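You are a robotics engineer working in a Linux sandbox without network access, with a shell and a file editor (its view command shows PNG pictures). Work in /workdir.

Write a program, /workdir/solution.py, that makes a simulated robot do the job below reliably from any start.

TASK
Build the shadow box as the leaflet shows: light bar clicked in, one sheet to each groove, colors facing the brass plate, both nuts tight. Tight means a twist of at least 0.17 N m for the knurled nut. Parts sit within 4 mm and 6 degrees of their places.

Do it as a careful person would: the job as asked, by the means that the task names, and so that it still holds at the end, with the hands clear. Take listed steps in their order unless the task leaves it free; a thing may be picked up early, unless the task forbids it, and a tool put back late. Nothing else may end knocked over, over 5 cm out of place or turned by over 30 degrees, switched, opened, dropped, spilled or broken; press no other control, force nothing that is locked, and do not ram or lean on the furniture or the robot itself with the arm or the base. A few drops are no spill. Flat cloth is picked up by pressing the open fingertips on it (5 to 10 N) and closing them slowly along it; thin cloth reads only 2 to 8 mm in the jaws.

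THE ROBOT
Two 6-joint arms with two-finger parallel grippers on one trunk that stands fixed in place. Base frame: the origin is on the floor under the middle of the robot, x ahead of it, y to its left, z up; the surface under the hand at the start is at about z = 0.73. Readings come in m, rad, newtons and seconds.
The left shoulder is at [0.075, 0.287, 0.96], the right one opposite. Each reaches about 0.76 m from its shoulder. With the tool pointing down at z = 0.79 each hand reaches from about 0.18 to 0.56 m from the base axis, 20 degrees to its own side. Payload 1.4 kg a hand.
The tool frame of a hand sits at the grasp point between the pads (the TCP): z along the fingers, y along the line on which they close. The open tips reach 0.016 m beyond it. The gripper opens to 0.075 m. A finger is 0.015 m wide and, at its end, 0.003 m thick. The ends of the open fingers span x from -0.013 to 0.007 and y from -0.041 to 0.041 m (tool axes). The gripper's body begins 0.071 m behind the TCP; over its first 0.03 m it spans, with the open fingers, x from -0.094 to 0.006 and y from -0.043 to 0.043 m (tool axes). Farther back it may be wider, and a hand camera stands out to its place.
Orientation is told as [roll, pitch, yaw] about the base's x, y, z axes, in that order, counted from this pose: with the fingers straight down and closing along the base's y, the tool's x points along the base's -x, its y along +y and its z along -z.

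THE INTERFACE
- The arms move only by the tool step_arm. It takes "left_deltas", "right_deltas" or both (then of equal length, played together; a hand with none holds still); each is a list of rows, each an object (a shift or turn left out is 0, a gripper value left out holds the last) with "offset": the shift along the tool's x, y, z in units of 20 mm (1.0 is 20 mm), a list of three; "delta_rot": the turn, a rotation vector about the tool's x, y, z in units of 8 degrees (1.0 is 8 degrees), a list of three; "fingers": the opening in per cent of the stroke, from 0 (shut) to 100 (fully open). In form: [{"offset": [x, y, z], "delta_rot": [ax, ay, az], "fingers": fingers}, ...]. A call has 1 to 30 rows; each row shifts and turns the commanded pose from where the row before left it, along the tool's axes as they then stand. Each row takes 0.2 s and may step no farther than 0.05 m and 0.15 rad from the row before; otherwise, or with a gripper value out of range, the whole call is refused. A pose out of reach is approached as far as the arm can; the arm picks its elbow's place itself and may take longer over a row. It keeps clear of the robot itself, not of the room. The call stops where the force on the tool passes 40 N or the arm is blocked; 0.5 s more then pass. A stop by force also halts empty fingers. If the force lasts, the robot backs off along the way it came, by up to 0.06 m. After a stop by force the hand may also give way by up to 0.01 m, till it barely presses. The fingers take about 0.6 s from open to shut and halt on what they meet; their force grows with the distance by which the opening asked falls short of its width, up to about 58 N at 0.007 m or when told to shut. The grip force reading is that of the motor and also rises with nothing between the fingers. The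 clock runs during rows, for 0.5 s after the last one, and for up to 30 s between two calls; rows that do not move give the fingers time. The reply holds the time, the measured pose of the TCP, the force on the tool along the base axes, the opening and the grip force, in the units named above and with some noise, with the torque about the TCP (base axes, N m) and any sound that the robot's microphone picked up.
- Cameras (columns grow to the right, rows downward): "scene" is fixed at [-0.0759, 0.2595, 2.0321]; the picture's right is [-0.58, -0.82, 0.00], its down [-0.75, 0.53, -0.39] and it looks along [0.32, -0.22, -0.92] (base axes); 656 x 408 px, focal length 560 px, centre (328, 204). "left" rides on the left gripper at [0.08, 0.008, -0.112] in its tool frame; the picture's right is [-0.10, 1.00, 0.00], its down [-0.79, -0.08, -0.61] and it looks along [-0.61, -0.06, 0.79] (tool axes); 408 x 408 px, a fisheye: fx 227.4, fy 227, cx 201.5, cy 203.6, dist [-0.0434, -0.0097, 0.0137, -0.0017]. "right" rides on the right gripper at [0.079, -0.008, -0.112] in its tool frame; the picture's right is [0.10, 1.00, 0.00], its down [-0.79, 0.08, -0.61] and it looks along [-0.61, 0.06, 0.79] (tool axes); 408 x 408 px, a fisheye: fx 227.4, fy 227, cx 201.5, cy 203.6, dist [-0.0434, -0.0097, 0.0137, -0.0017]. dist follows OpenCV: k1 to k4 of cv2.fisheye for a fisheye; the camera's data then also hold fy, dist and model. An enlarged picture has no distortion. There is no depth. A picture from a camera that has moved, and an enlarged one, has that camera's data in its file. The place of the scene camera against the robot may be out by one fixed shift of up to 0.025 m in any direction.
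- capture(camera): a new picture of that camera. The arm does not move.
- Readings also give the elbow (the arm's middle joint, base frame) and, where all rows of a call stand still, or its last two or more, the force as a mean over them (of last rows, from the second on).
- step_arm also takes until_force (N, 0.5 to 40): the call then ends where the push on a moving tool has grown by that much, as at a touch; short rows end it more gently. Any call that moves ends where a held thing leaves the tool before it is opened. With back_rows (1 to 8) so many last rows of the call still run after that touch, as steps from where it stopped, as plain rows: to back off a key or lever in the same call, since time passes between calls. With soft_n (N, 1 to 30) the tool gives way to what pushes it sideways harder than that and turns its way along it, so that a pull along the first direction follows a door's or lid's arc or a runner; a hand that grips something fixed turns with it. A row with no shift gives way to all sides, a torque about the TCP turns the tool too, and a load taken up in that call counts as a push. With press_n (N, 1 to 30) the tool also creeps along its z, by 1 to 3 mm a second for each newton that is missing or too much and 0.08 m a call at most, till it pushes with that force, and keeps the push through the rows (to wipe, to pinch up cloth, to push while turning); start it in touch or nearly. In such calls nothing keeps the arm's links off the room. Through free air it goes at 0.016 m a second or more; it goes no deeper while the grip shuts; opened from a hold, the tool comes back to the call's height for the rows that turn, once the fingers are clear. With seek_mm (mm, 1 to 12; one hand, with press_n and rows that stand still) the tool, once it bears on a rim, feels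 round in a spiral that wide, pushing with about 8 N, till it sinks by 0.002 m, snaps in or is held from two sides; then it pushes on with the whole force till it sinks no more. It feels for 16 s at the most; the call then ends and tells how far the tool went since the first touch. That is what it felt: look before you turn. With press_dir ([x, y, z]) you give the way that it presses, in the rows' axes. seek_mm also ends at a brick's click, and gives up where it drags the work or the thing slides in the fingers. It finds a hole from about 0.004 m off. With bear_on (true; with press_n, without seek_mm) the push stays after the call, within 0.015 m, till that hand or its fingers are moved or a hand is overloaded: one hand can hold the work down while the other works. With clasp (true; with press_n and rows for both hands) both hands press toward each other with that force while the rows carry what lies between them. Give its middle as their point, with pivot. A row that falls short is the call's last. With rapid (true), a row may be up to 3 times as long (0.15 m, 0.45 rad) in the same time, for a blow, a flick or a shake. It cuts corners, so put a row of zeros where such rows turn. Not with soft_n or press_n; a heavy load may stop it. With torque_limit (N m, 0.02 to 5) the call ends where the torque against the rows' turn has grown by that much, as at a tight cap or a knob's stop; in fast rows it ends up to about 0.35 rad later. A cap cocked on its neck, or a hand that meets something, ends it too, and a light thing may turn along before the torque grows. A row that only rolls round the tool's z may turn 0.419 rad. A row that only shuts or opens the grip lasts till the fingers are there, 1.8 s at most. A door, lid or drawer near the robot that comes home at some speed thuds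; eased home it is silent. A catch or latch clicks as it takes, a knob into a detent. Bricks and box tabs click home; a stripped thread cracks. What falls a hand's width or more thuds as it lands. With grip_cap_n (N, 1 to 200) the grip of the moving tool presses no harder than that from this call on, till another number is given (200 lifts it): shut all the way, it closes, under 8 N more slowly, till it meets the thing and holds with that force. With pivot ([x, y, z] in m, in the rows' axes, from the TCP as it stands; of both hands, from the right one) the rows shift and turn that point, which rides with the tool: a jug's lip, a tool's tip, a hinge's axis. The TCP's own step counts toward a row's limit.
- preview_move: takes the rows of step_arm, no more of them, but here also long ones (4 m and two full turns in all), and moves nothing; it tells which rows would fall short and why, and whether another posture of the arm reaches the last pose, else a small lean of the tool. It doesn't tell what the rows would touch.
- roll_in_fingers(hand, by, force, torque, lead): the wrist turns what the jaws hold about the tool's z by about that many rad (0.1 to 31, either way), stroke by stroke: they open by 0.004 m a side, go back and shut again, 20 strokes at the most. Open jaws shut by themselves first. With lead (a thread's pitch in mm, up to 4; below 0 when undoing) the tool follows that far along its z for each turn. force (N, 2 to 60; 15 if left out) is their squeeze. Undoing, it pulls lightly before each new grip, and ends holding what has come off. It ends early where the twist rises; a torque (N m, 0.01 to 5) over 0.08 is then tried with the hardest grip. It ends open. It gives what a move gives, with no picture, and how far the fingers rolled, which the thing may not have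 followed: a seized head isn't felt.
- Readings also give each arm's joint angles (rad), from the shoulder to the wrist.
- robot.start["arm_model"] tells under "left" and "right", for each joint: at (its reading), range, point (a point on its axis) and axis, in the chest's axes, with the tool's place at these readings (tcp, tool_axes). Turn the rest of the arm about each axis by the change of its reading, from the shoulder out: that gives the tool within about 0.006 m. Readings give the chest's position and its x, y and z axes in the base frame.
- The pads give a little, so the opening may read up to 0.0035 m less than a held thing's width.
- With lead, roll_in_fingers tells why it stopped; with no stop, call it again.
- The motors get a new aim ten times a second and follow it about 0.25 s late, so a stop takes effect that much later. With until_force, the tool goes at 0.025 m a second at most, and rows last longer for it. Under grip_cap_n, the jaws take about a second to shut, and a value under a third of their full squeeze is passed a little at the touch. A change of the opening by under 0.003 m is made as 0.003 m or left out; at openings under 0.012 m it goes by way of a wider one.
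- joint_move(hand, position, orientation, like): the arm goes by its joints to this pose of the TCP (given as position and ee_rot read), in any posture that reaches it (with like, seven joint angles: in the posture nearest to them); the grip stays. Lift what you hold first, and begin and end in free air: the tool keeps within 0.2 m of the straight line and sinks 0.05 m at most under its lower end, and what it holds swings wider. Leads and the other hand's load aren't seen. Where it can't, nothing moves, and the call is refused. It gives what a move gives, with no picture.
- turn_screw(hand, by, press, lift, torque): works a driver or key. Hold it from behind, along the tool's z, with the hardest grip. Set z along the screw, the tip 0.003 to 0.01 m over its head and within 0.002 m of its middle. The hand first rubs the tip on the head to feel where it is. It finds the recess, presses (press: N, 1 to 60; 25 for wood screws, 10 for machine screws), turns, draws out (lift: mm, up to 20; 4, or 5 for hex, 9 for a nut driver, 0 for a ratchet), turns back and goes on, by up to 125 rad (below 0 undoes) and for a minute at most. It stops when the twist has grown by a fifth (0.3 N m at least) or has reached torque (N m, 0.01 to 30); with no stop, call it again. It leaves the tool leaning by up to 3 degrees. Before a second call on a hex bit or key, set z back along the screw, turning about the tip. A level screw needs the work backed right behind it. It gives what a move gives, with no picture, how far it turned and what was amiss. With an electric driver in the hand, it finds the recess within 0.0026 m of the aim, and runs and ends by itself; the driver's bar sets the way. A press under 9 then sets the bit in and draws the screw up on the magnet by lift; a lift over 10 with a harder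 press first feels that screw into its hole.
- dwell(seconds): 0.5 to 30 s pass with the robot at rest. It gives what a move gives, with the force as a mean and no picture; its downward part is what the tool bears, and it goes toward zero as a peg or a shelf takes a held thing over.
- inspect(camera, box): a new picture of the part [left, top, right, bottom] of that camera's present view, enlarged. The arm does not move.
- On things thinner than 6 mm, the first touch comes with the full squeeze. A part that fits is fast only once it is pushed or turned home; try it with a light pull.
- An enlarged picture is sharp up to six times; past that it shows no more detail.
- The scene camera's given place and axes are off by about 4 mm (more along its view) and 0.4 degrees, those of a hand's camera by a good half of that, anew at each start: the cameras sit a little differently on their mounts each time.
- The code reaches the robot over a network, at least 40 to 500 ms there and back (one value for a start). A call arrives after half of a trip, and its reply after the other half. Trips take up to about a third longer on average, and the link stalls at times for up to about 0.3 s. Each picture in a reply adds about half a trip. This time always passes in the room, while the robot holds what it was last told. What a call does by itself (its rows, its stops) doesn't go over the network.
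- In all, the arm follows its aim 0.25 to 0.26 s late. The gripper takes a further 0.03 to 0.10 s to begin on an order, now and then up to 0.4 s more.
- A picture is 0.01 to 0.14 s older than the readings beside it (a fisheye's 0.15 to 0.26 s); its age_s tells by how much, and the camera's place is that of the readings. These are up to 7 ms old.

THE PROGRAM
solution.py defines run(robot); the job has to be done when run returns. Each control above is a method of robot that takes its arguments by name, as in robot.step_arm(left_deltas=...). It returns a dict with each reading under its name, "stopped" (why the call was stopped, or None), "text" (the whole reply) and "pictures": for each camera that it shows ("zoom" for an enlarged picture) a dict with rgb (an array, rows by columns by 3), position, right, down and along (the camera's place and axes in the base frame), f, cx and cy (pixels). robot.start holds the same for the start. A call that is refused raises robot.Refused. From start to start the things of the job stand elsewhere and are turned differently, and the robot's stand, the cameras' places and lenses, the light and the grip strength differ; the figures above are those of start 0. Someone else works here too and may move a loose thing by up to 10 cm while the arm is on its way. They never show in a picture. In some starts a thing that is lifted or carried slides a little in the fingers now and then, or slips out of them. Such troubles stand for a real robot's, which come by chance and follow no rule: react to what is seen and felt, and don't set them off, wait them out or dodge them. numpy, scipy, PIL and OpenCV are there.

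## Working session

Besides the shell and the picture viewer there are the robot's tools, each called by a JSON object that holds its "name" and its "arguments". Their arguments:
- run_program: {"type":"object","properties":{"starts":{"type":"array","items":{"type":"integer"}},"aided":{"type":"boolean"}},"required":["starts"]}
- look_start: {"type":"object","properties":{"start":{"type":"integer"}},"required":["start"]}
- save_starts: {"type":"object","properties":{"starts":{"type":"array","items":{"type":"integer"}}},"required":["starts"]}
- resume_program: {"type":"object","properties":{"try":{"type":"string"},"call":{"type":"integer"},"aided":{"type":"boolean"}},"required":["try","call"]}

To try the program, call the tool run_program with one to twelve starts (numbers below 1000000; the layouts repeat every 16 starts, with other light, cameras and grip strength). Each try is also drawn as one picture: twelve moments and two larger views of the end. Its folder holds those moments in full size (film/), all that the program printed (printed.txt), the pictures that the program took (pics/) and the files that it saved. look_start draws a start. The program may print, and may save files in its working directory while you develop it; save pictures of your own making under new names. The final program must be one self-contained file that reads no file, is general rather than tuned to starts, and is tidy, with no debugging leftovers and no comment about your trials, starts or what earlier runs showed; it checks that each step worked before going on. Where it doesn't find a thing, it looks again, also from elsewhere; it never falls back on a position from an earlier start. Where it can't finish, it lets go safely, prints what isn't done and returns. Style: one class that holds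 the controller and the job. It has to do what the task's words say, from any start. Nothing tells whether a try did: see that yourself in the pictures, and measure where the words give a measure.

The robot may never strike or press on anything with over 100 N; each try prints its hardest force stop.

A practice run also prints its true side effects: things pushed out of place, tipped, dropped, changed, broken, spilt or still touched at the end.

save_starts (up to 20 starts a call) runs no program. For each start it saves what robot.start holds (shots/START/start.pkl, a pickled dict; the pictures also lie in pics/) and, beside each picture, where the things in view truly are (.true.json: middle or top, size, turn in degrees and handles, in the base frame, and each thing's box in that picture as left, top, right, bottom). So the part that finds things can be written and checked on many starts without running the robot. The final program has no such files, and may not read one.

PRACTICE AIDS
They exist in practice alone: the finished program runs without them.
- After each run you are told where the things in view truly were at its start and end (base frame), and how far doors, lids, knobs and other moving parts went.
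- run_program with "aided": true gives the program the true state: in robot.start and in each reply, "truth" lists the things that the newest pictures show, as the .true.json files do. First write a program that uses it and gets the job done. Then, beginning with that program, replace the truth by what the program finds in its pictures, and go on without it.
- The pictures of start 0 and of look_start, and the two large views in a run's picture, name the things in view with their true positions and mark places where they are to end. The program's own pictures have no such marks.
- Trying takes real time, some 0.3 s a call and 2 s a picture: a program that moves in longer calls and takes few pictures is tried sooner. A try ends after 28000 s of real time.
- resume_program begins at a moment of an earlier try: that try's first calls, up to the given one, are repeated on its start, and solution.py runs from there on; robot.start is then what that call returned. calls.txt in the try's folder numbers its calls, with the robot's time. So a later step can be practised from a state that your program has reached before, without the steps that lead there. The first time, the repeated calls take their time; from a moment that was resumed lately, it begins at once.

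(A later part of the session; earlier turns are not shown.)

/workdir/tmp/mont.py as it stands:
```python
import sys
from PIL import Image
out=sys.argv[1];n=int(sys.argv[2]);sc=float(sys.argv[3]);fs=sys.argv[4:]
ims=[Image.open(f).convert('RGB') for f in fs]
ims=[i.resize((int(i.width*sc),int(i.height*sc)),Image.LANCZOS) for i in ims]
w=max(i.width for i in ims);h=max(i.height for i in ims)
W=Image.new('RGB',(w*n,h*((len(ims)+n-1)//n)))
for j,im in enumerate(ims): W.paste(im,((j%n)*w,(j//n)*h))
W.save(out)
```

{"name": "run_program", "arguments": {"starts": [14]}}

```text
start 14: the program ran to its end; ended at 46 s after 39 calls; force stops 0; side effects: none; picture: runs/006_start14/film.png
truly, at the start (base frame, m): shadow box plinth middle [0.379, -0.006, 0.813], turned 175.0 degrees; grooved side middle [0.284, 0.189, 0.801], turned -89.0 degrees; grooved side middle [0.434, 0.192, 0.801], turned -89.0 degrees; rabbit paper-cut middle [0.359, 0.323, 0.791], turned -89.0 degrees; cat paper-cut middle [0.483, 0.326, 0.791], turned -89.0 degrees; squirrel paper-cut middle [0.235, 0.32, 0.791], turned -89.0 degrees; fir paper-cut middle [0.421, 0.324, 0.791], turned -89.0 degrees; moon paper-cut middle [0.296, 0.322, 0.791], turned -89.0 degrees; front pane middle [0.433, -0.289, 0.791], turned -90.0 degrees; back board middle [0.483, -0.289, 0.791], turned -90.0 degrees; shadow box lid middle [0.271, -0.289, 0.753], turned -90.0 degrees; light bar middle [0.378, -0.289, 0.744], turned -90.0 degrees; knurled nut middle [0.43, -0.178, 0.742], turned 145.0 degrees; knurled nut middle [0.378, -0.39, 0.742], turned 90.0 degrees; woodwork tray middle [0.354, -0.289, 0.742], turned -90.0 degrees; paper-cut tray middle [0.357, 0.285, 0.742], turned -89.0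 degrees
truly, at the end (base frame, m): shadow box plinth middle [0.379, -0.006, 0.813], turned 175.0 degrees; grooved side middle [0.284, 0.189, 0.801], turned -89.0 degrees; grooved side middle [0.434, 0.192, 0.801], turned -89.0 degrees; rabbit paper-cut middle [0.359, 0.323, 0.791], turned -89.0 degrees; cat paper-cut middle [0.483, 0.326, 0.791], turned -89.0 degrees; squirrel paper-cut middle [0.235, 0.32, 0.791], turned -89.0 degrees; fir paper-cut middle [0.421, 0.324, 0.791], turned -89.0 degrees; moon paper-cut middle [0.296, 0.322, 0.791], turned -89.0 degrees; front pane middle [0.433, -0.289, 0.791], turned -90.0 degrees; back board middle [0.483, -0.289, 0.791], turned -90.0 degrees; shadow box lid middle [0.271, -0.289, 0.753], turned -90.0 degrees; light bar middle [0.378, -0.289, 0.744], turned -90.0 degrees; knurled nut middle [0.43, -0.178, 0.742], turned 145.0 degrees; knurled nut middle [0.378, -0.39, 0.742], turned 90.0 degrees; paper-cut tray middle [0.357, 0.285, 0.742], turned -89.0 degrees; shadow box leaflet middle [0.662, -0.029, 0.863], turned -86.0 degrees
```

```bash
cd /workdir; d=$(ls -d runs/* | tail -1); grep -v "^left t\|^right t" $d/log.txt | cut -c1-190;  python3 tmp/mont.py tmp/m.png 5 1 $(ls $d/pics/*zoom.png | head -20);  python3 tmp/mont.py tmp/m2.png 5 1 $(ls $d/pics/*zoom.png | tail -n +21)
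```

```text
no view side top
no view side face
no view side back
no view squirrel
no view rack
no view nut
no view nut2
no view bar
no view lid
no view lid2
grip left 10 0.0096 0.1 None
grip left 75 0.0749 0.0 None
grip left 40 0.04 0.0 None
grip left 20 0.0198 0.1 None
grip left 10 0.0099 0.0 None
grip left 2 0.0019 0.1 None
grip left 0 0.0 41.7 NoneTraceback (most recent call last):
  File "/workdir/tmp/mont.py", line 6, in <module>
    w=max(i.width for i in ims);h=max(i.height for i in ims)
ValueError: max() iterable argument is empty
```

View /workdir/tmp/m.png

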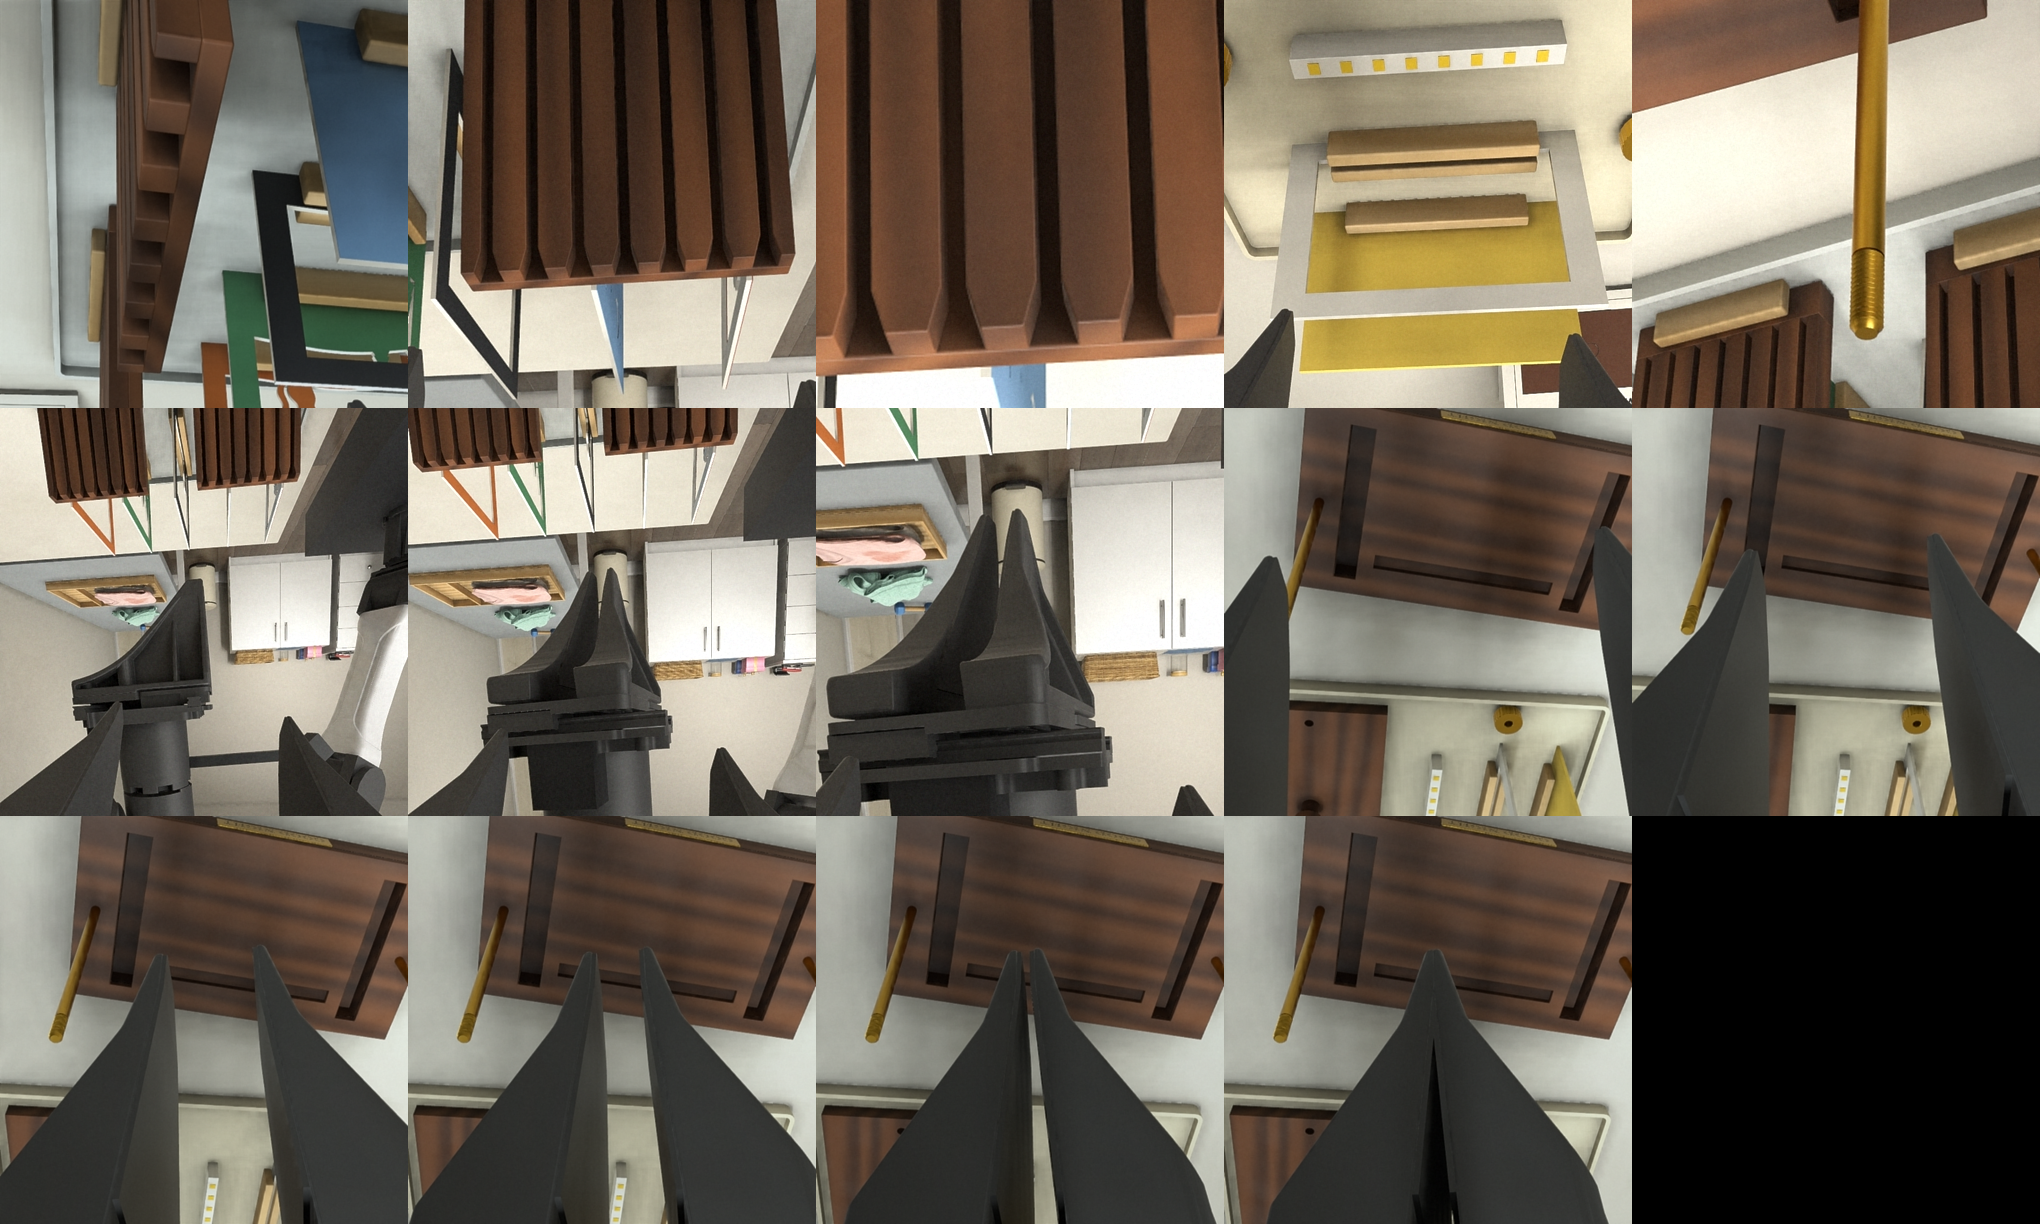

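```bash
cd /workdir; cat > dev/fit0.py <<'E'
import numpy as np, cv2, pickle
from scipy.spatial.transform import Rotation as Rot
np.set_printoptions(precision=4,suppress=True,linewidth=200)
R0=np.diag([-1.,1,-1])
def rotv(v): return Rot.from_rotvec(v).as_matrix()
def rz(a): return rotv([0,0,a])
def T(R=np.eye(3),p=(0,0,0)):
    M=np.eye(4);M[:3,:3]=R;M[:3,3]=p;return M
def ex(v): return T(rotv(v[3:]),v[:3])
def lg(M): return np.r_[M[:3,3],Rot.from_matrix(M[:3,:3]).as_rotvec()]
def inv(M): return T(M[:3,:3].T,-M[:3,:3].T@M[:3,3])
def ap(M,X): return X@M[:3,:3].T+M[:3,3]
def camT(P):
    u,s,v=np.linalg.svd(np.array([P['right'],P['down'],P['along']]).T);return T(u@v,P['position'])
def proj(P,c):
    if 'dist' not in P: return np.c_[P['cx']+P['f']*c[:,0]/c[:,2],P['cy']+P['f']*c[:,1]/c[:,2]]
    r=np.hypot(c[:,0],c[:,1])+1e-12;t=np.arctan2(r,c[:,2]);k=P['dist']
    d=t*(1+k[0]*t**2+k[1]*t**4+k[2]*t**6+k[3]*t**8)/r
    return np.c_[P['cx']+P['f']*c[:,0]*d,P['cy']+P['fy']*c[:,1]*d]
def boxedges(lo,hi):
    E=[]
    for a in range(3):
        for i in(0,1):
            for j in(0,1):
                p=np.zeros(3);b,c=(a+1)%3,(a+2)%3
                p[b]=(lo,hi)[i][b];p[c]=(lo,hi)[j][c];q=p.copy();p[a]=lo[a];q[a]=hi[a];E.append((p,q))
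    return E
def rect(x0,x1,y0,y1,z):
    c=np.array([[x0,y0,z],[x1,y0,z],[x1,y1,z],[x0,y1,z]]);return [(c[i],c[(i+1)%4]) for i in range(4)]
def hidden(X,eye,boxes,eps=3e-4):
    h=np.zeros(len(X),bool);d=eye-X;d=np.where(abs(d)<1e-9,1e-9,d)
    for lo,hi in boxes:
        a=(np.array(lo)+eps-X)/d;b=(np.array(hi)-eps-X)/d
        h|=np.maximum(np.minimum(a,b).max(1),0)<np.minimum(np.maximum(a,b).min(1),1)
    return h
def sample(E,n):
    X=[];D=[];I=[]
    for i,((p,q),k) in enumerate(zip(E,n)):
        t=(np.arange(k)+.5)/k*.92+.04;X.append(p+t[:,None]*(q-p));D.append(np.tile((q-p)/np.linalg.norm(q-p),(k,1)));I+=[i]*k
    return np.vstack(X),np.vstack(D),np.array(I)
def prep(P):
    return cv2.GaussianBlur(np.log(P['rgb'].astype(np.float32)+20),(0,0),0.6)
def search(im,u,n,rad,off=0.5):
    s=np.arange(-rad-1,rad+1.01,.5);t=np.c_[-n[:,1],n[:,0]];pr=0
    for k in(-1.5,0,1.5):
        m=(u+k*t-off)[:,None,:]+s[None,:,None]*n[:,None,:]
        pr=pr+cv2.remap(im,m[...,0].astype(np.float32),m[...,1].astype(np.float32),cv2.INTER_LINEAR,borderMode=cv2.BORDER_REPLICATE)/3
    g=np.linalg.norm(pr[:,2:]-pr[:,:-2],axis=2);s=s[1:-1]
    w=np.minimum(g,.3+.05*g)*np.exp(-.5*(s/(rad*.8))**2);w[:,1:-1]*=(g[:,1:-1]>=g[:,2:])&(g[:,1:-1]>=g[:,:-2]);w[:,[0,-1]]=0
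    j=np.clip(w.argmax(1),1,len(s)-2);i=np.arange(len(u));a,b,c=g[i,j-1],g[i,j],g[i,j+1]
    return s[j]+.5*np.clip(.5*(a-c)/np.minimum(a-2*b+c,-1e-6),-.5,.5),np.where(w.max(1)>0,b,0)
def draw(P,u,name,sc=2,col=None):
    im=cv2.resize(P['rgb'][...,::-1],None,fx=sc,fy=sc,interpolation=cv2.INTER_CUBIC)
    for k,p in enumerate(u):
        if np.isfinite(p).all() and abs(p).max()<3000: cv2.circle(im,(int(p[0]*sc*16-8),int(p[1]*sc*16-8)),12,(0,255,0) if col is None or col[k] else (0,0,255),-1,cv2.LINE_AA,4)
    if name: cv2.imwrite(name,im)
    return im
E
cat > tmp/f1.py <<'E'
import sys;sys.path.insert(0,'dev')
from fit0 import *
L=[l for l in pickle.load(open('runs/005_start14/log.pkl','rb')) if l['tag']=='plinth']
O=T(rz(np.radians(175)),[.379,-.006,.73])
def model(d,eye):
    H,mx0,mx1,my,bx,by0,by1,rx,rr=d
    E=boxedges([-.112,-.062,0],[.112,.062,H])+rect(mx0,mx1,-my,my,H)+rect(-mx1,-mx0,-my,my,H)+rect(-bx,bx,by0,by1,H)
    for s in(-1,1):
        v=eye[:2]-[s*rx,0];v=np.r_[-v[1],v[0],0]/np.linalg.norm(v)*rr
        for k in(-1,1):E.append((np.array([s*rx,0,H+.005])+k*v,np.array([s*rx,0,.15])+k*v))
    return E
d=np.array([.022,.07,.086,.051,.061,.028,.038,.098,.003])
ims=[]
for l in L[::4]:
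    P=l['pic'];M=inv(camT(P))@O;eye=inv(M)[:3,3]
    E=model(d,eye);X,D,I=sample(E,[max(2,int(np.linalg.norm(p-q)/.004)) for p,q in E]);X=X[~hidden(X,eye,[([-.112,-.062,0],[.112,.062,d[0]])])]
    ims.append(draw(P,proj(P,ap(M,X)),None,1))
ims+=[ims[0]*0]*(12-len(ims))
cv2.imwrite('tmp/m.png',np.vstack([np.hstack(ims[i:i+4]) for i in range(0,12,4)]))
E
python3 tmp/f1.py
```

```text
(no output)
```

View /workdir/tmp/m.png

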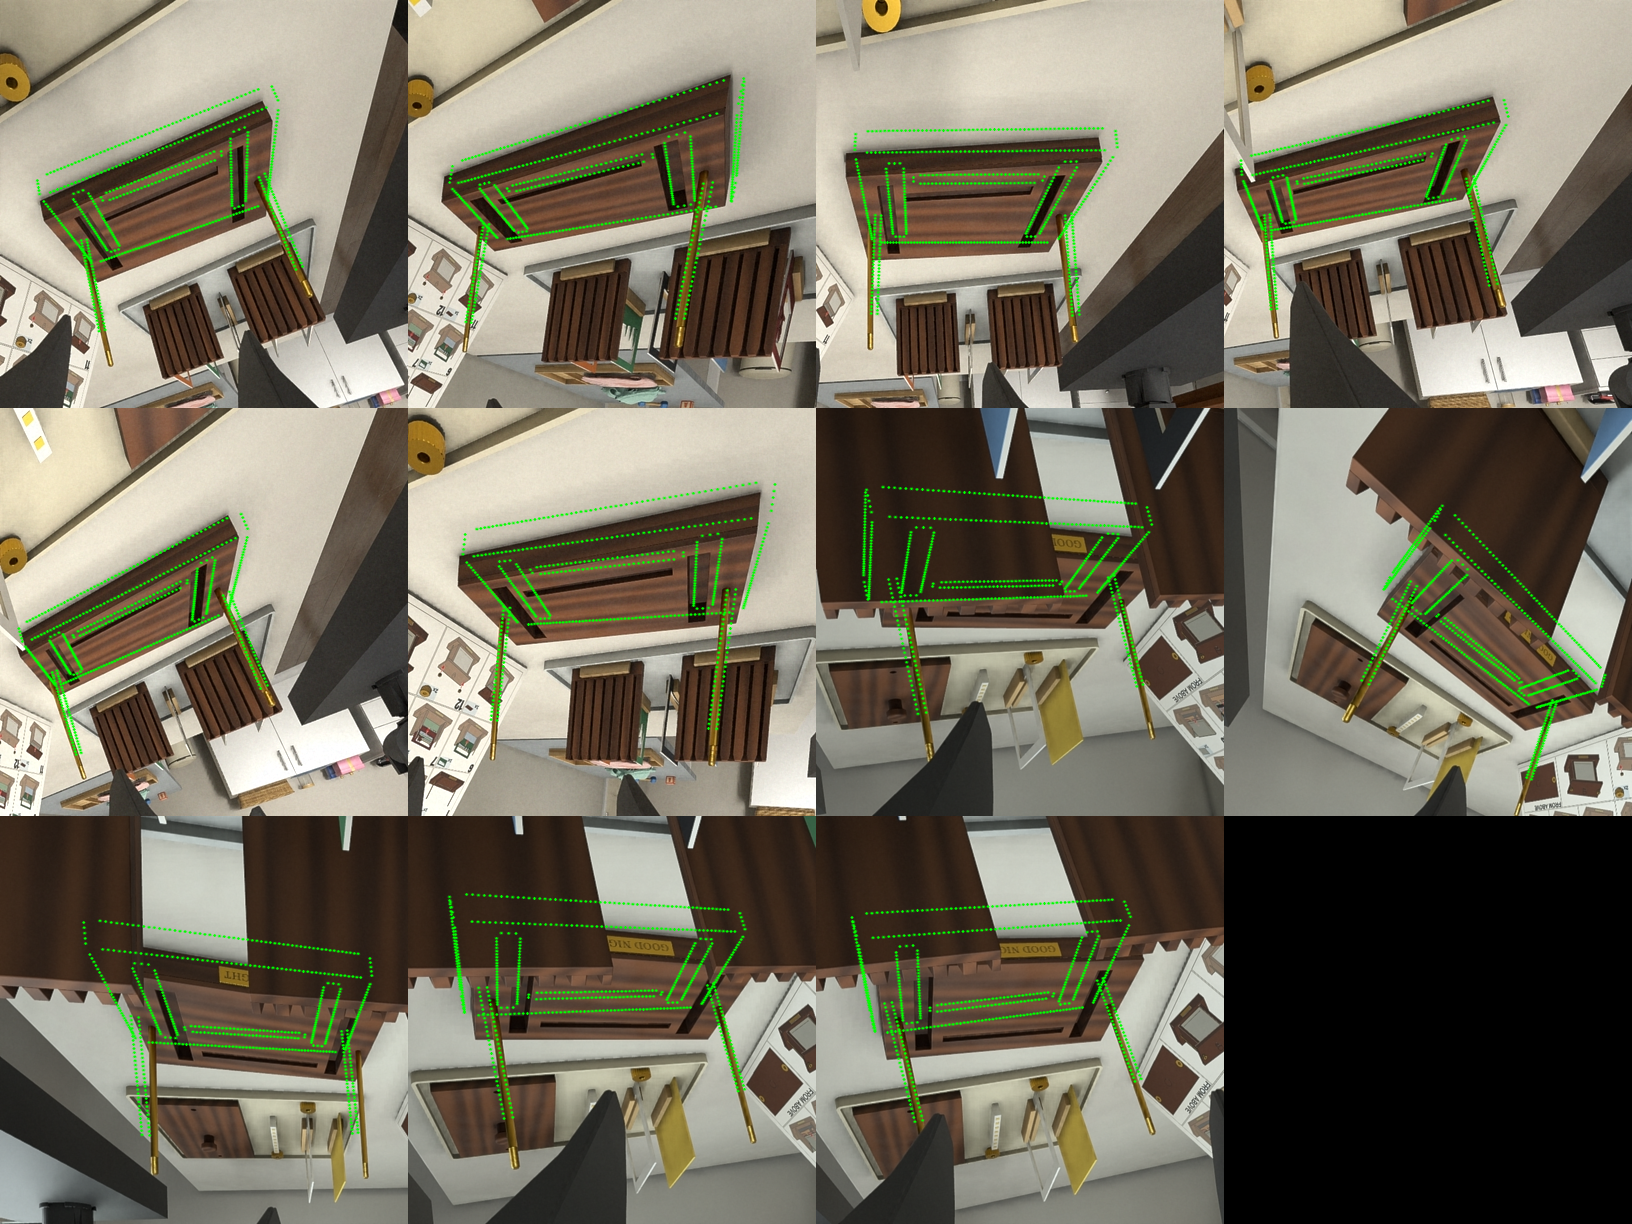

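```bash
cd /workdir; cat >> dev/fit0.py <<'E'
def orimaps(im,sig):
    gx=cv2.Sobel(im,cv2.CV_32F,1,0)/8;gy=cv2.Sobel(im,cv2.CV_32F,0,1)/8;M=[]
    mag=np.sqrt((gx**2+gy**2).sum(2))+1e-6
    for k in range(8):
        a=k*np.pi/8;g=np.linalg.norm(gx*np.cos(a)+gy*np.sin(a),axis=2)
        g=np.clip((mag-.02)/.15,0,1)*(g/mag)**8
        g=cv2.dilate(g.astype(np.float32),cv2.getStructuringElement(cv2.MORPH_ELLIPSE,(2*sig+1,)*2))
        M.append(cv2.GaussianBlur(g,(0,0),sig*.7))
    return M
def normals(P,M,X,D):
    c=ap(M,X);u=proj(P,c);t=proj(P,c+D@M[:3,:3].T*1e-4)-u;t/=np.linalg.norm(t,axis=1)[:,None]
    return u,np.c_[-t[:,1],t[:,0]]
def coarse(maps,u,n,R):
    h,w=maps[0].shape;S=np.zeros((2*R+1,)*2,np.float32);pad=[np.pad(m,2*R) for m in maps]
    k=np.round(np.arctan2(n[:,1],n[:,0])/np.pi*8).astype(int)%8
    for (x,y),b in zip(np.floor(u).astype(int),k):
        if -R<=x<w+R and -R<=y<h+R: S+=pad[b][y+R:y+3*R+1,x+R:x+3*R+1]
    pk=np.argwhere((S==cv2.dilate(S,np.ones((7,7))))&(S>0));pk=pk[np.argsort(-S[pk[:,0],pk[:,1]])]
    return pk[:,::-1]-R
def refine(P,im,M,build,rads=(8,6,4,3,2,2),prior=(.01,.05),piv=None):
    M0=M
    for rad in rads:
        X,D,I=build(inv(M)[:3,3]);u,n=normals(P,M,X,D)
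        ok=(u>3).all(1)&(u<np.array(im.shape[1::-1])-3).all(1);X,D,I,u,n=X[ok],D[ok],I[ok],u[ok],n[ok]
        s,g=search(im,u,n,rad);tg=u+s[:,None]*n
        for it in range(3):
            r=((proj(P,ap(M,X))-tg)*n).sum(1)
            J=np.array([(((proj(P,ap(ex(e*1e-5)@M,X))-tg)*n).sum(1)-r)/1e-5 for e in np.eye(6)]).T
            w=np.clip((g-.04)/.15,0,1)/(1+(r/(rad*.25))**2)/(rad*.25)**2/4
            L=np.diag(np.repeat(1/np.array(prior)**2,3));H=J.T@(J*w[:,None])+L
            M=ex(-np.linalg.solve(H,J.T@(w*r)+L@lg(M@inv(M0))))@M
    r=((proj(P,ap(M,X))-tg)*n).sum(1)
    return M,dict(X=X,D=D,I=I,tg=tg,n=n,r=r,g=g,H=H,score=(np.clip((g-.04)/.15,0,1)*np.exp(-.5*(r/.7)**2)).sum())
def locate(P,M,build,R=50,K=4,**kw):
    im=prep(P);X,D,I=build(inv(M)[:3,3]);u,n=normals(P,M,X,D);best=None
    for sh in coarse(orimaps(im,3),u,n,R)[:K]:
        c=u.mean(0);a=np.r_[(c-[P['cx'],P['cy']])/P['f'],1];b=a+np.r_[sh/P['f'],0]
        Q=Rot.align_vectors([b],[a])[0].as_matrix()
        r=refine(P,im,T(Q)@M,build,**kw)
        if best is None or r[1]['score']>best[1]['score']: best=r
    return best
E
cat > tmp/f1.py <<'E'
import sys;sys.path.insert(0,'dev')
from fit0 import *
from scipy.optimize import least_squares
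L=[l for l in pickle.load(open('runs/005_start14/log.pkl','rb')) if l['tag']=='plinth']
O=T(rz(np.radians(175)),[.379,-.006,.73])
def model(d,eye):
    H,mx0,mx1,my,bx,by0,by1,rx,rr,W=d
    E=boxedges([-.112,-W,0],[.112,W,H])+rect(mx0,mx1,-my,my,H)+rect(-mx1,-mx0,-my,my,H)+rect(-bx,bx,by0,by1,H)
    for s in(-1,1):
        v=eye[:2]-[s*rx,0];v=np.r_[-v[1],v[0],0]/np.linalg.norm(v)*rr
        for k in(-1,1):E.append((np.array([s*rx,0,H+.005])+k*v,np.array([s*rx,0,.15])+k*v))
    return E
d=np.array([.022,.07,.086,.051,.061,.028,.038,.098,.003,.062])
N=[max(2,int(np.linalg.norm(p-q)/.004)) for p,q in model(d,np.ones(3))]
sides=[T(rz(np.radians(-89)),[x,y,.735]) for x,y in((.284,.189),(.434,.192))]
def build(eye):
    X,D,I=sample(model(d,eye),N);v=~hidden(X,eye,[([-.112,-d[9],0],[.112,d[9],d[0]])])
    for S in sides:
        Q=inv(S)@O;v&=~hidden(ap(Q,X),ap(Q,eye),[([-.011,-.054,0],[.011,.054,.136])])
    return X[v],D[v],np.arange(len(X))[v]
res=[locate(l['pic'],inv(camT(l['pic']))@O,build,R=60,K=5) for l in L]
for it in range(4):
    good=[i for i,r in enumerate(res) if r[1]['score']>230]
    Hs=0;gs=0
    for i in good:
        M,f=res[i];P=L[i]['pic'];eye=inv(M)[:3,3]
        def rr(x): return ((proj(P,ap(ex(x[:6])@M,sample(model(d+x[6:],eye),N)[0][f['I']]))-f['tg'])*f['n']).sum(1)
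        r=rr(np.zeros(16));J=np.array([(rr(e*1e-5)-r)/1e-5 for e in np.eye(16)]).T
        w=np.clip((f['g']-.04)/.15,0,1)/(1+(r/1)**2);H=J.T@(J*w[:,None]);g=J.T@(w*r)
        K=H[6:,:6]@np.linalg.inv(H[:6,:6]);Hs=Hs+H[6:,6:]-K@H[:6,6:];gs=gs+g[6:]-K@g[:6]
    d=d-np.linalg.solve(Hs,gs);print(len(good),d*1e3)
    res=[refine(l['pic'],prep(l['pic']),r[0],build,rads=(4,3,2,2)) for l,r in zip(L,res)]
ims=[]
for l,(M,f) in zip(L,res):
    h=l['cam'];tool=T(Rot.from_euler('xyz',l['r'][h+'_ee_rot']).as_matrix()@R0,l['r'][h+'_position'])
    C=camT(l['pic']);true=O@inv(M)@inv(C)@tool
    print(h,'%4.0f'%f['score'],'%.2f'%np.median(abs(f['r'])),'dp',np.round((true[:3,3]-tool[:3,3])*1e3,1),'dR tool',np.round(np.degrees(lg(inv(tool)@true)[3:]),1),l['r'][h+'_joint angles'])
    ims.append(draw(l['pic'],proj(l['pic'],ap(M,f['X'])),None,1,abs(f['r'])<1))
pickle.dump((L,res),open('tmp/res1.pkl','wb'))
ims=ims[::4]+[ims[0]*0]
cv2.imwrite('tmp/m.png',np.vstack([np.hstack(ims[i:i+4]) for i in range(0,12,4)]))
E
time python3 tmp/f1.py
```

```text
39 [22.932  70.7646 85.5063 50.4467 60.4732 29.1093 38.5156 98.6116  2.7581 62.067 ]
41 [24.4195 70.9246 85.5021 50.2354 60.3623 30.1211 39.1483 98.9939  2.714  61.926 ]
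42 [25.8369 70.9624 85.5212 50.1744 60.3647 30.3543 39.4217 99.1116  2.721  61.8216]
43 [25.8804 70.9641 85.5089 50.1621 60.3599 30.3782 39.4547 99.1255  2.7227 61.8089]
right  498 0.07 dp [-2.5 -4.1 -2.8] dR tool [0.1 2.1 2.5] [0.138, 0.264, 0.0, 1.609, 1.162, 0.923, -0.911]
right  503 0.07 dp [-1.8  0.4 -4.1] dR tool [-1.   1.4  2.7] [-0.291, 0.216, 0.0, 1.799, 1.08, 0.672, -1.344]
right  520 0.09 dp [-0.4 -2.8 -7. ] dR tool [-0.5  1.5  2.5] [-0.185, -0.766, 0.0, 2.503, 1.031, 0.855, -0.981]
right  496 0.08 dp [-1.6 -4.8 -3.5] dR tool [-0.9  1.6  2.4] [0.023, -0.021, 0.0, 1.778, 1.365, 0.902, -1.433]
right  496 0.10 dp [-0.7  0.8 -7.9] dR tool [-0.4  1.2  2.7] [-0.398, -0.611, 0.0, 2.382, 0.757, 0.756, -0.913]
right  490 0.07 dp [-1.1 -4.4 -5.5] dR tool [-0.6  2.   2.3] [0.164, -0.023, 0.0, 1.885, 0.836, 1.033, -1.033]
right  507 0.12 dp [ 3.8 -6.8 -9.3] dR tool [ 2.1 -0.3  0.4] [1.079, -0.466, 0.0, 2.37, 0.583, 1.881, 0.853]
right  487 0.08 dp [-1.8 -3.9 -5.4] dR tool [0.9 2.  1.1] [0.538, -0.017, 0.0, 1.815, 0.84, 1.538, -0.316]
right  507 0.09 dp [-2.3 -2.1 -4.5] dR tool [-0.9  2.   2.3] [0.11, 0.264, 0.0, 1.587, 1.07, 0.864, -1.169]
right  497 0.07 dp [-1.1 -3.6 -4.7] dR tool [0.2 2.  1.7] [0.195, -0.11, 0.0, 1.777, 0.99, 1.351, -0.574]
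right  516 0.12 dp [ 1.5 -7.7 -8.4] dR tool [0.8 2.  0.6] [0.901, -0.347, 0.0, 2.224, 0.564, 1.787, -0.291]
right  505 0.08 dp [-1.9 -2.7 -4.4] dR tool [-0.6  2.   2.1] [0.084, 0.122, 0.0, 1.751, 0.949, 1.04, -1.014]
right  480 0.08 dp [-1.6  0.1 -3.7] dR tool [-0.9  1.7  2.3] [-0.176, 0.319, 0.0, 1.602, 1.056, 0.932, -1.166]
right  499 0.13 dp [ 0.5 -7.2 -8. ] dR tool [0.5 2.1 0.8] [0.846, -0.405, 0.0, 2.096, 0.801, 1.682, -0.44]
right  522 0.10 dp [ 1.4 -8.3 -8.5] dR tool [1.  2.1 0.9] [0.878, -0.428, 0.0, 2.274, 0.63, 1.642, -0.255]
right  533 0.09 dp [ 0.1 -4.5 -7.8] dR tool [0.3 1.9 1.6] [0.34, -0.719, 0.0, 2.405, 0.742, 1.225, -0.476]
right  489 0.09 dp [-2.   0.4 -2. ] dR tool [-0.6  1.6  2.3] [-0.229, 0.417, 0.0, 1.47, 1.269, 0.808, -1.127]
right  502 0.08 dp [-1.5 -4.5 -6.2] dR tool [-1.1  2.   2.4] [0.236, 0.298, 0.0, 1.607, 0.929, 0.965, -1.22]
right  465 0.13 dp [ 0.6 -8.4 -4.8] dR tool [0.  2.5 1. ] [0.922, 0.243, 0.0, 1.408, 1.262, 1.653, -0.794]
right  505 0.10 dp [-1.5 -2.8 -6.4] dR tool [-0.6  1.8  2.3] [0.03, -0.339, 0.0, 2.316, 0.778, 0.915, -0.963]
right  467 0.10 dp [-0.9 -1.  -7.6] dR tool [-0.4  1.6  2.5] [-0.061, -0.372, 0.0, 2.452, 0.471, 0.766, -0.867]
right  485 0.11 dp [-0.1 -0.7 -8.1] dR tool [-0.9  1.3  2.5] [-0.229, -0.524, 0.0, 2.351, 0.682, 0.909, -1.052]
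left  350 0.12 dp [-3.  -0.9 -8.8] dR tool [-0.1  3.4 -2.1] [-0.058, -0.223, 0.0, 2.121, 0.819, 0.763, -1.196]
left  497 0.10 dp [ 0.4  1.5 -8. ] dR tool [-2.1  2.6 -1.5] [0.241, -0.581, 0.0, 2.321, 0.653, 1.215, -0.545]
left  229 0.15 dp [-5.2 -3.  -9.6] dR tool [ 0.5  3.2 -2. ] [-0.3, -0.394, 0.0, 2.32, 0.894, 0.782, -1.367]
left  460 0.09 dp [-5.  -0.  -7.7] dR tool [-1.   3.3 -1.7] [-0.152, -0.342, 0.0, 2.007, 1.285, 0.867, -1.005]
left  528 0.10 dp [ 2.3  3.1 -5.6] dR tool [-3.1  0.8 -1.1] [0.445, -0.97, 0.0, 2.4, 0.892, 1.489, -0.096]
left  528 0.08 dp [ 3.6  3.2 -3.8] dR tool [-3.   0.9 -0.9] [0.805, -0.96, 0.0, 2.47, 0.773, 1.787, -0.182]
left  405 0.14 dp [-3.7 -2.3 -7.6] dR tool [-1.9  2.9 -1.6] [-0.037, -0.033, 0.0, 2.007, 0.923, 0.901, -0.635]
left  530 0.08 dp [ 3.7  2.8 -5.1] dR tool [-2.8  2.  -0.7] [0.771, -0.635, 0.0, 2.382, 0.672, 1.662, -0.283]
left  319 0.14 dp [ -4.1  -4.1 -10.2] dR tool [ 0.   3.2 -2.2] [-0.284, -0.26, 0.0, 2.147, 0.885, 0.607, -1.243]
left  513 0.09 dp [-1.5  1.2 -7.1] dR tool [-2.3  2.7 -1.6] [0.175, -0.257, 0.0, 2.122, 0.831, 1.089, -0.565]
left  373 0.10 dp [-4.5 -4.1 -8.7] dR tool [ 0.8  3.6 -2. ] [-0.12, 0.215, 0.0, 1.639, 1.093, 0.693, -1.354]
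left  418 0.33 dp [4.6 1.6 0.6] dR tool [-2.7  2.4 -0.3] [1.185, 0.417, 0.0, 1.353, 1.227, 1.958, -0.496]
left  502 0.10 dp [-2.5  2.  -6.3] dR tool [-0.3  4.2 -1.4] [0.384, 0.077, 0.0, 1.792, 1.037, 0.998, -1.141]
left  481 0.14 dp [ 1.   4.  -1.8] dR tool [-1.1  3.8 -1. ] [0.747, 0.321, 0.0, 1.302, 1.466, 1.417, -0.986]
left  330 0.22 dp [-5.3 -1.9 -8.9] dR tool [ 0.3  3.3 -1.9] [-0.199, -0.29, 0.0, 2.124, 0.92, 0.913, -1.292]
left  365 0.16 dp [ 0.1  0.7 -8.5] dR tool [-1.6  3.  -1.7] [0.168, -0.74, 0.0, 2.482, 0.627, 1.138, -0.759]
left  271 0.13 dp [-4.5 -2.9 -8.2] dR tool [-0.5  3.3 -1.9] [-0.175, -0.072, 0.0, 2.068, 0.771, 0.897, -1.059]
left  194 0.21 dp [ -0.5  -1.8 -10.3] dR tool [-1.8  2.8 -2.3] [-0.136, -0.272, 0.0, 2.436, 0.297, 0.77, -0.738]
left  360 0.14 dp [-4.6  0.6 -8.6] dR tool [ 0.6  3.3 -2. ] [-0.11, -0.34, 0.0, 2.093, 1.035, 0.927, -1.395]
left  527 0.10 dp [ 3.2  3.5 -4.2] dR tool [-3.2  1.4 -0.5] [0.766, -0.387, 0.0, 2.313, 0.574, 1.754, -0.073]
left  388 0.09 dp [-4.2 -2.7 -4.6] dR tool [ 0.1  3.9 -1.4] [-0.086, 0.454, 0.0, 1.232, 1.503, 0.939, -1.227]
left  469 0.09 dp [-3.2 -0.1 -7.3] dR tool [ 0.3  3.7 -2. ] [-0.002, 0.272, 0.0, 1.401, 1.239, 0.853, -1.269]
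real	0m9.385s
user	0m8.846s
sys	0m0.719s
```

```bash
cd /workdir; cat >> dev/fit0.py <<'E'
def chain(h,q):
    """joint points, axes, tool pose; q are the six joints"""
    s=1 if h=='left' else -1
    pts=np.array([[.06,.3*s,.96],[.08,.3*s,.96],[.08,.3*s,1.224],[.325,.3*s,1.284],[.325,.3*s,1.21],[.325,.3*s,1.21]])
    ax=np.array([[0,0,-s],[0,1,0],[0,1,0],[0,1,0],[s,0,0],[0,0,s]],float);q=q-np.array([0,0,1,1,1,0])*np.pi/2
    M=np.eye(4);Ps=[];As=[];Ms=[]
    for p,a,x in zip(pts,ax,q):
        Ps.append(ap(M,p));As.append(M[:3,:3]@a);Q=rotv(a*x);M=M@T(Q,p-Q@p);Ms.append(M)
    return np.array(Ps),np.array(As),M@T(R0,[.281,.3*s,1.0437]),Ms
def grav(h,q,m=(1.2,1.0,.4,.4,.7)):
    Ps,As,tool,Ms=chain(h,q)
    com=[(Ps[1]+Ps[2])/2,(Ps[2]+Ps[3])/2,Ps[3]*.3+Ps[4]*.7,Ps[4]*1.0,ap(tool,np.array([-.04,0,-.1]))]
    return np.array([sum(As[j]@np.cross(com[k-1]-Ps[j],[0,0,-9.8*m[k-1]]) for k in range(max(j,1),6)) for j in range(6)])
E
cat > tmp/f2.py <<'E'
import sys;sys.path.insert(0,'dev')
from fit0 import *
from scipy.optimize import least_squares
L,res=pickle.load(open('tmp/res1.pkl','rb'))
O=T(rz(np.radians(175)),[.379,-.006,.73])
for h in('right','left'):
    D=[]
    for l,(M,f) in zip(L,res):
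        if l['cam']!=h or f['score']<340 or np.median(abs(f['r']))>.2: continue
        q=np.delete(l['r'][h+'_joint angles'],2);tool=T(Rot.from_euler('xyz',l['r'][h+'_ee_rot']).as_matrix()@R0,l['r'][h+'_position'])
        D.append((q,tool,camT(l['pic']),M,f['H'],grav(h,q)))
    print(h,len(D),'fk err',np.abs([lg(inv(chain(h,q)[2])@t) for q,t,*_ in D]).max(0)*1e3)
    mount=np.array([lg(inv(t)@C) for q,t,C,*_ in D]);print('mount sd',mount.std(0)*1e3);mount=ex(mount.mean(0))
    for name,pr in dict(off=[.05]*6+[1e-6]*6+[.002]*3+[.004]*3+[1e-6]*12,comp=[.05]*6+[.02]*6+[.002]*3+[.004]*3+[1e-6]*12,tool=[.05]*6+[.02]*6+[.02]*3+[.1]*3+[1e-6]*12,
        base=[.05]*6+[.02]*6+[.002]*3+[.004]*3+[.01]*6+[1e-6]*6,sign=[.05]*6+[.02]*6+[.002]*3+[.004]*3+[1e-6]*6+[.01]*6).items():
        pr=np.r_[pr,.0005,.0005,.005]
        def errs(x):
            out=[]
            for q,t,C,M,H,g in D:
                C0=C@inv(chain(h,q)[2]@mount)
                pred=ex(x[18:24])@chain(h,q+x[:6]+x[6:12]*g+x[24:30]*np.tanh(g/.1))[2]@inv(chain(h,q)[2])@C@ex(x[12:18])
                Oo=T(rz(x[32]),[0,0,0]);Oo=T(O[:3,:3]@Oo[:3,:3],O[:3,3]+[x[30],x[31],0])
                out.append(lg(inv(pred)@Oo@inv(M)))
            return np.array(out)
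        def rr(y):
            x=y*pr;e=errs(x)
            return np.r_[np.concatenate([np.linalg.cholesky(np.linalg.inv(np.linalg.inv(d[4])+np.diag([.0003**2]*3+[.002**2]*3))).T@v for d,v in zip(D,e)]),y]
        r=least_squares(rr,np.zeros(len(pr)),loss='soft_l1');x=r.x*pr;e=errs(x)
        print(name,'cost %.0f'%r.cost,'rms mm',e[:,:3].std(0)*1e3,'deg',np.degrees(e[:,3:].std(0)))
        print('    off',np.degrees(x[:6]).round(2),'comp deg/Nm',np.degrees(x[6:12]).round(2),'mount',(x[12:15]*1e3).round(1),np.degrees(x[15:18]).round(2),'base',(x[18:24]*1e3).round(1),'sign',np.degrees(x[24:30]).round(2),x[30:]*1e3)
        if name=='comp':
            for d,v in zip(D,e): print('        ',(v[:3]*1e3).round(1),np.degrees(v[3:]).round(2),d[5].round(2))
E
time python3 tmp/f2.py
```

```text
right 22 fk err [0.4999 0.5454 0.3424 2.9528 2.0571 2.2677]
mount sd [0.3369 0.345  0.1978 1.0435 1.218  1.0933]
off cost 87 rms mm [0.9474 1.4589 0.657 ] deg [0.2871 0.1511 0.129 ]
    off [-0.11  0.    0.65  1.25  1.11  1.59] comp deg/Nm [-0. -0.  0.  0. -0. -0.] mount [ 2.3  0.  -0.3] [ 0.01 -0.31 -0.28] base [ 0.  0. -0. -0. -0.  0.] sign [ 0. -0.  0.  0. -0. -0.] [ -5.2479  -0.4175 -10.8191]
comp cost 82 rms mm [0.8535 1.2552 0.6459] deg [0.26   0.1438 0.1166]
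    off [-0.06  0.03 -1.78  1.42  1.33  1.65] comp deg/Nm [-0.    0.01  0.4  -0.1  -0.17  0.06] mount [ 1.9 -1.   0.3] [-0.11 -0.2  -0.18] base [ 0.  0. -0. -0. -0.  0.] sign [ 0. -0. -0.  0.  0. -0.] [ -4.402   -0.4157 -10.5476]
         [ 1.1  0.3 -1. ] [ 0.19 -0.44 -0.03] [ 0.    7.16  5.06  0.13  0.26 -0.01]
         [-0.  -0.4 -0.1] [-0.05  0.05  0.13] [ 0.    6.61  4.9   0.05  0.34 -0.  ]
         [-1.2 -1.8  0.1] [-0.25 -0.1   0.05] [ 0.   -0.15  5.41  0.48  0.26 -0.  ]
         [-0.1  0.  -0.8] [ 0.25 -0.27 -0.04] [ 0.    4.79  4.96  0.02  0.26 -0.  ]
         [ 0.8 -0.6 -0.4] [-0.46 -0.02  0.02] [0.   1.09 5.69 0.75 0.26 0.  ]
         [-0.6  1.7 -0.7] [ 0.25 -0.23 -0.  ] [0.   5.34 5.53 0.59 0.19 0.  ]
         [-0.4 -4.3 -0. ] [-0.45  0.2  -0.11] [ 0.    2.18  5.79  0.86 -0.09 -0.01]
         [ 2.3  0.9 -0. ] [-0.05 -0.08 -0.15] [0.   5.49 5.62 0.68 0.01 0.  ]
         [0.  1.7 0.8] [0.36 0.09 0.02] [ 0.    7.32  5.23  0.29  0.27 -0.  ]
         [ 0.2  0.8 -0.8] [-0.11 -0.17  0.07] [0.   4.67 5.55 0.65 0.07 0.  ]
         [ 0.8 -0.5  0.3] [ 0.07  0.07 -0.18] [ 0.    3.12  5.84  0.91 -0.08  0.01]
         [-0.2  1.6 -0.1] [ 0.2  -0.04 -0.  ] [0.   6.34 5.36 0.43 0.2  0.  ]
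         [-0.3  0.7  0.4] [-0.04  0.03  0.13] [ 0.    7.64  5.13  0.22  0.25 -0.  ]
         [1.8 0.2 0.4] [ 0.12  0.02 -0.18] [ 0.    2.61  5.77  0.86 -0.05  0.01]
         [ 0.8 -0.9  0.1] [ 0.12 -0.08 -0.23] [ 0.    2.49  5.82  0.88 -0.03  0.01]
         [0.1 0.2 0.2] [-0.14  0.07 -0.22] [0.   0.54 5.82 0.92 0.11 0.  ]
         [ 0.3 -0.1 -0.1] [-0.17  0.04 -0.12] [ 0.    8.15  4.9  -0.03  0.3  -0.01]
         [-0.5  0.9 -0.1] [ 0.46 -0.08  0.21] [0.   7.69 5.33 0.41 0.23 0.  ]
         [1.6 0.6 2.1] [ 0.51 -0.12  0.04] [ 0.    7.12  5.19  0.31 -0.06  0.01]
         [-0.4 -0.3  0.6] [ 0.04  0.05 -0.01] [ 0.    2.71  5.38  0.5   0.24 -0.  ]
         [-0.1 -0.3  0.6] [-0.06  0.14 -0.02] [0.   2.58 5.49 0.73 0.26 0.  ]
         [-0.6 -0.   0.5] [-0.34  0.04  0.09] [0.   1.73 5.74 0.8  0.21 0.01]
tool cost 81 rms mm [0.8426 1.2786 0.6517] deg [0.2631 0.1449 0.1126]
    off [-0.07  0.05 -1.78  1.47  1.32 -0.25] comp deg/Nm [ 0.    0.01  0.4  -0.09 -0.11  0.08] mount [ 6.2 -0.8  0.5] [-0.12 -1.39  1.3 ] base [ 0.  0. -0. -0. -0.  0.] sign [ 0. -0.  0.  0.  0.  0.] [ -4.4073  -0.4134 -10.9841]
base cost 30 rms mm [0.5139 0.4189 0.4503] deg [0.063  0.1017 0.0801]
    off [0.4  0.35 0.18 1.15 1.09 2.12] comp deg/Nm [0.   0.04 0.08 0.3  1.04 0.02] mount [ 0.7 -1.4 -0.5] [-0.06  0.11  0.08] base [ 28.1  -5.   -3.8  -3.  -21.3   2.9] sign [-0. -0. -0.  0.  0. -0.] [-0.0236  0.0112 -1.1103]
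sign cost 82 rms mm [0.8633 1.2486 0.6462] deg [0.2584 0.1441 0.1096]
    off [-0.05  0.03 -1.71  1.38  1.34  1.65] comp deg/Nm [ 0.    0.01  0.4  -0.16 -0.47  0.04] mount [ 1.9 -0.9  0.2] [-0.11 -0.2  -0.19] base [ 0.  0. -0. -0. -0.  0.] sign [-0.   -0.01 -0.06  0.09  0.08  0.1 ] [ -4.5546  -0.418  -10.3188]
left 16 fk err [0.6141 0.3857 0.4804 1.7718 2.0851 3.0579]
mount sd [0.3915 0.3123 0.3707 0.9051 0.8084 1.1712]
off cost 53 rms mm [0.9096 0.9526 0.6956] deg [0.2725 0.162  0.1076]
    off [0.83 0.01 0.13 1.17 3.63 1.62] comp deg/Nm [-0.  0.  0.  0. -0.  0.] mount [-0.9 -1.5  3.1] [-0.15  0.14  0.12] base [ 0. -0. -0.  0.  0. -0.] sign [-0.  0.  0.  0. -0.  0.] [-2.0073  2.5915 -0.7092]
comp cost 46 rms mm [0.782  0.9915 0.6996] deg [0.2032 0.1526 0.0957]
    off [ 0.86 -0.14 -3.78  1.46  3.71  1.64] comp deg/Nm [-0.    0.05  0.67 -0.32 -0.24  0.1 ] mount [-0.8 -2.3  3.8] [-0.13  0.08  0.06] base [ 0. -0. -0.  0.  0. -0.] sign [-0.  0.  0.  0.  0. -0.] [-1.3979  2.1415 -1.037 ]
         [-0.3  0.1 -0.4] [-0.01  0.13 -0.06] [0.   3.69 5.47 0.54 0.28 0.  ]
         [-0.1 -0.   0.2] [-0.02  0.02  0.06] [0.   1.49 5.89 0.96 0.11 0.  ]
         [-0.2 -2.1  0.1] [-0.23  0.11 -0.01] [ 0.    2.45  5.14  0.25  0.27 -0.  ]
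         [-0.8 -1.2 -0.7] [-0.3   0.01  0.04] [ 0.   -0.98  5.63  1.04  0.02  0.  ]
         [-1.2 -0.3 -0.5] [-0.31  0.07 -0.04] [ 0.   -0.77  5.8   1.08 -0.07  0.01]
         [-0.6 -1.2  0.8] [-0.1  -0.2  -0.03] [ 0.    4.92  5.19  0.31  0.26 -0.01]
         [0.3 0.6 0.9] [ 0.15 -0.2   0.11] [ 0.    1.12  5.87  0.94 -0.04  0.01]
         [-0.1 -0.2 -0.2] [-0.1   0.12  0.02] [ 0.    3.49  5.52  0.59  0.18 -0.  ]
         [0.3 0.3 1.1] [ 0.02 -0.26 -0.13] [0.   6.9  5.19 0.25 0.33 0.  ]
         [ 0.6  1.8 -0.3] [ 0.55 -0.12  0.14] [ 0.    5.87  5.25  0.31  0.22 -0.  ]
         [ 0.9  0.5 -0.2] [ 0.15 -0.   -0.04] [ 0.    7.45  4.92  0.06  0.05 -0.  ]
         [-0.8  0.4  0.9] [ 0.05  0.14 -0.01] [0.   0.5  5.91 0.98 0.12 0.01]
         [-1.1 -0.9  0. ] [-0.11  0.2  -0.19] [0.   2.73 5.41 0.47 0.24 0.01]
         [0.5 0.4 0.1] [ 0.18 -0.24  0.13] [ 0.    2.73  5.76  0.84 -0.07  0.01]
         [1.5 1.7 1.4] [ 0.01 -0.22  0.12] [ 0.    8.35  4.83 -0.07  0.25 -0.01]
         [ 1.1  0.8 -1.3] [ 0.1   0.09 -0.13] [0.   7.35 5.2  0.3  0.27 0.  ]
tool cost 43 rms mm [0.844  1.0356 0.685 ] deg [0.2054 0.1524 0.0915]
    off [ 0.88 -0.1  -4.08  1.59  3.71 -0.23] comp deg/Nm [-0.    0.05  0.7  -0.29 -0.07  0.09] mount [-5.  -2.6  4.3] [-0.18  1.25 -1.4 ] base [ 0. -0. -0.  0.  0. -0.] sign [-0.  0.  0.  0.  0.  0.] [-1.283   1.8837 -1.0629]
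base cost 34 rms mm [0.4888 0.7828 0.6199] deg [0.1489 0.1303 0.0972]
    off [ 0.54 -0.22 -2.89  1.58  3.62  1.6 ] comp deg/Nm [ 0.    0.08  0.55 -0.17  0.73  0.23] mount [-0.4 -1.   2.7] [-0.04  0.01  0.  ] base [11.  -8.  -1.7 -4.1 -9.5 -3.1] sign [ 0.  0. -0.  0.  0.  0.] [-0.0185  0.0156  0.1653]
sign cost 41 rms mm [0.753  0.9124 0.6267] deg [0.1767 0.1444 0.0948]
    off [ 0.78 -0.4  -1.84  1.31  3.59  1.56] comp deg/Nm [-0.    0.03  0.36 -0.1  -0.38  0.05] mount [-1.  -1.9  3.6] [-0.14  0.12  0.11] base [ 0. -0. -0.  0.  0. -0.] sign [ 0.    0.23 -0.06  0.05  0.13  0.13] [-2.1453  2.6065 -0.6599]
real	0m29.883s
user	0m30.024s
sys	0m0.024s
```

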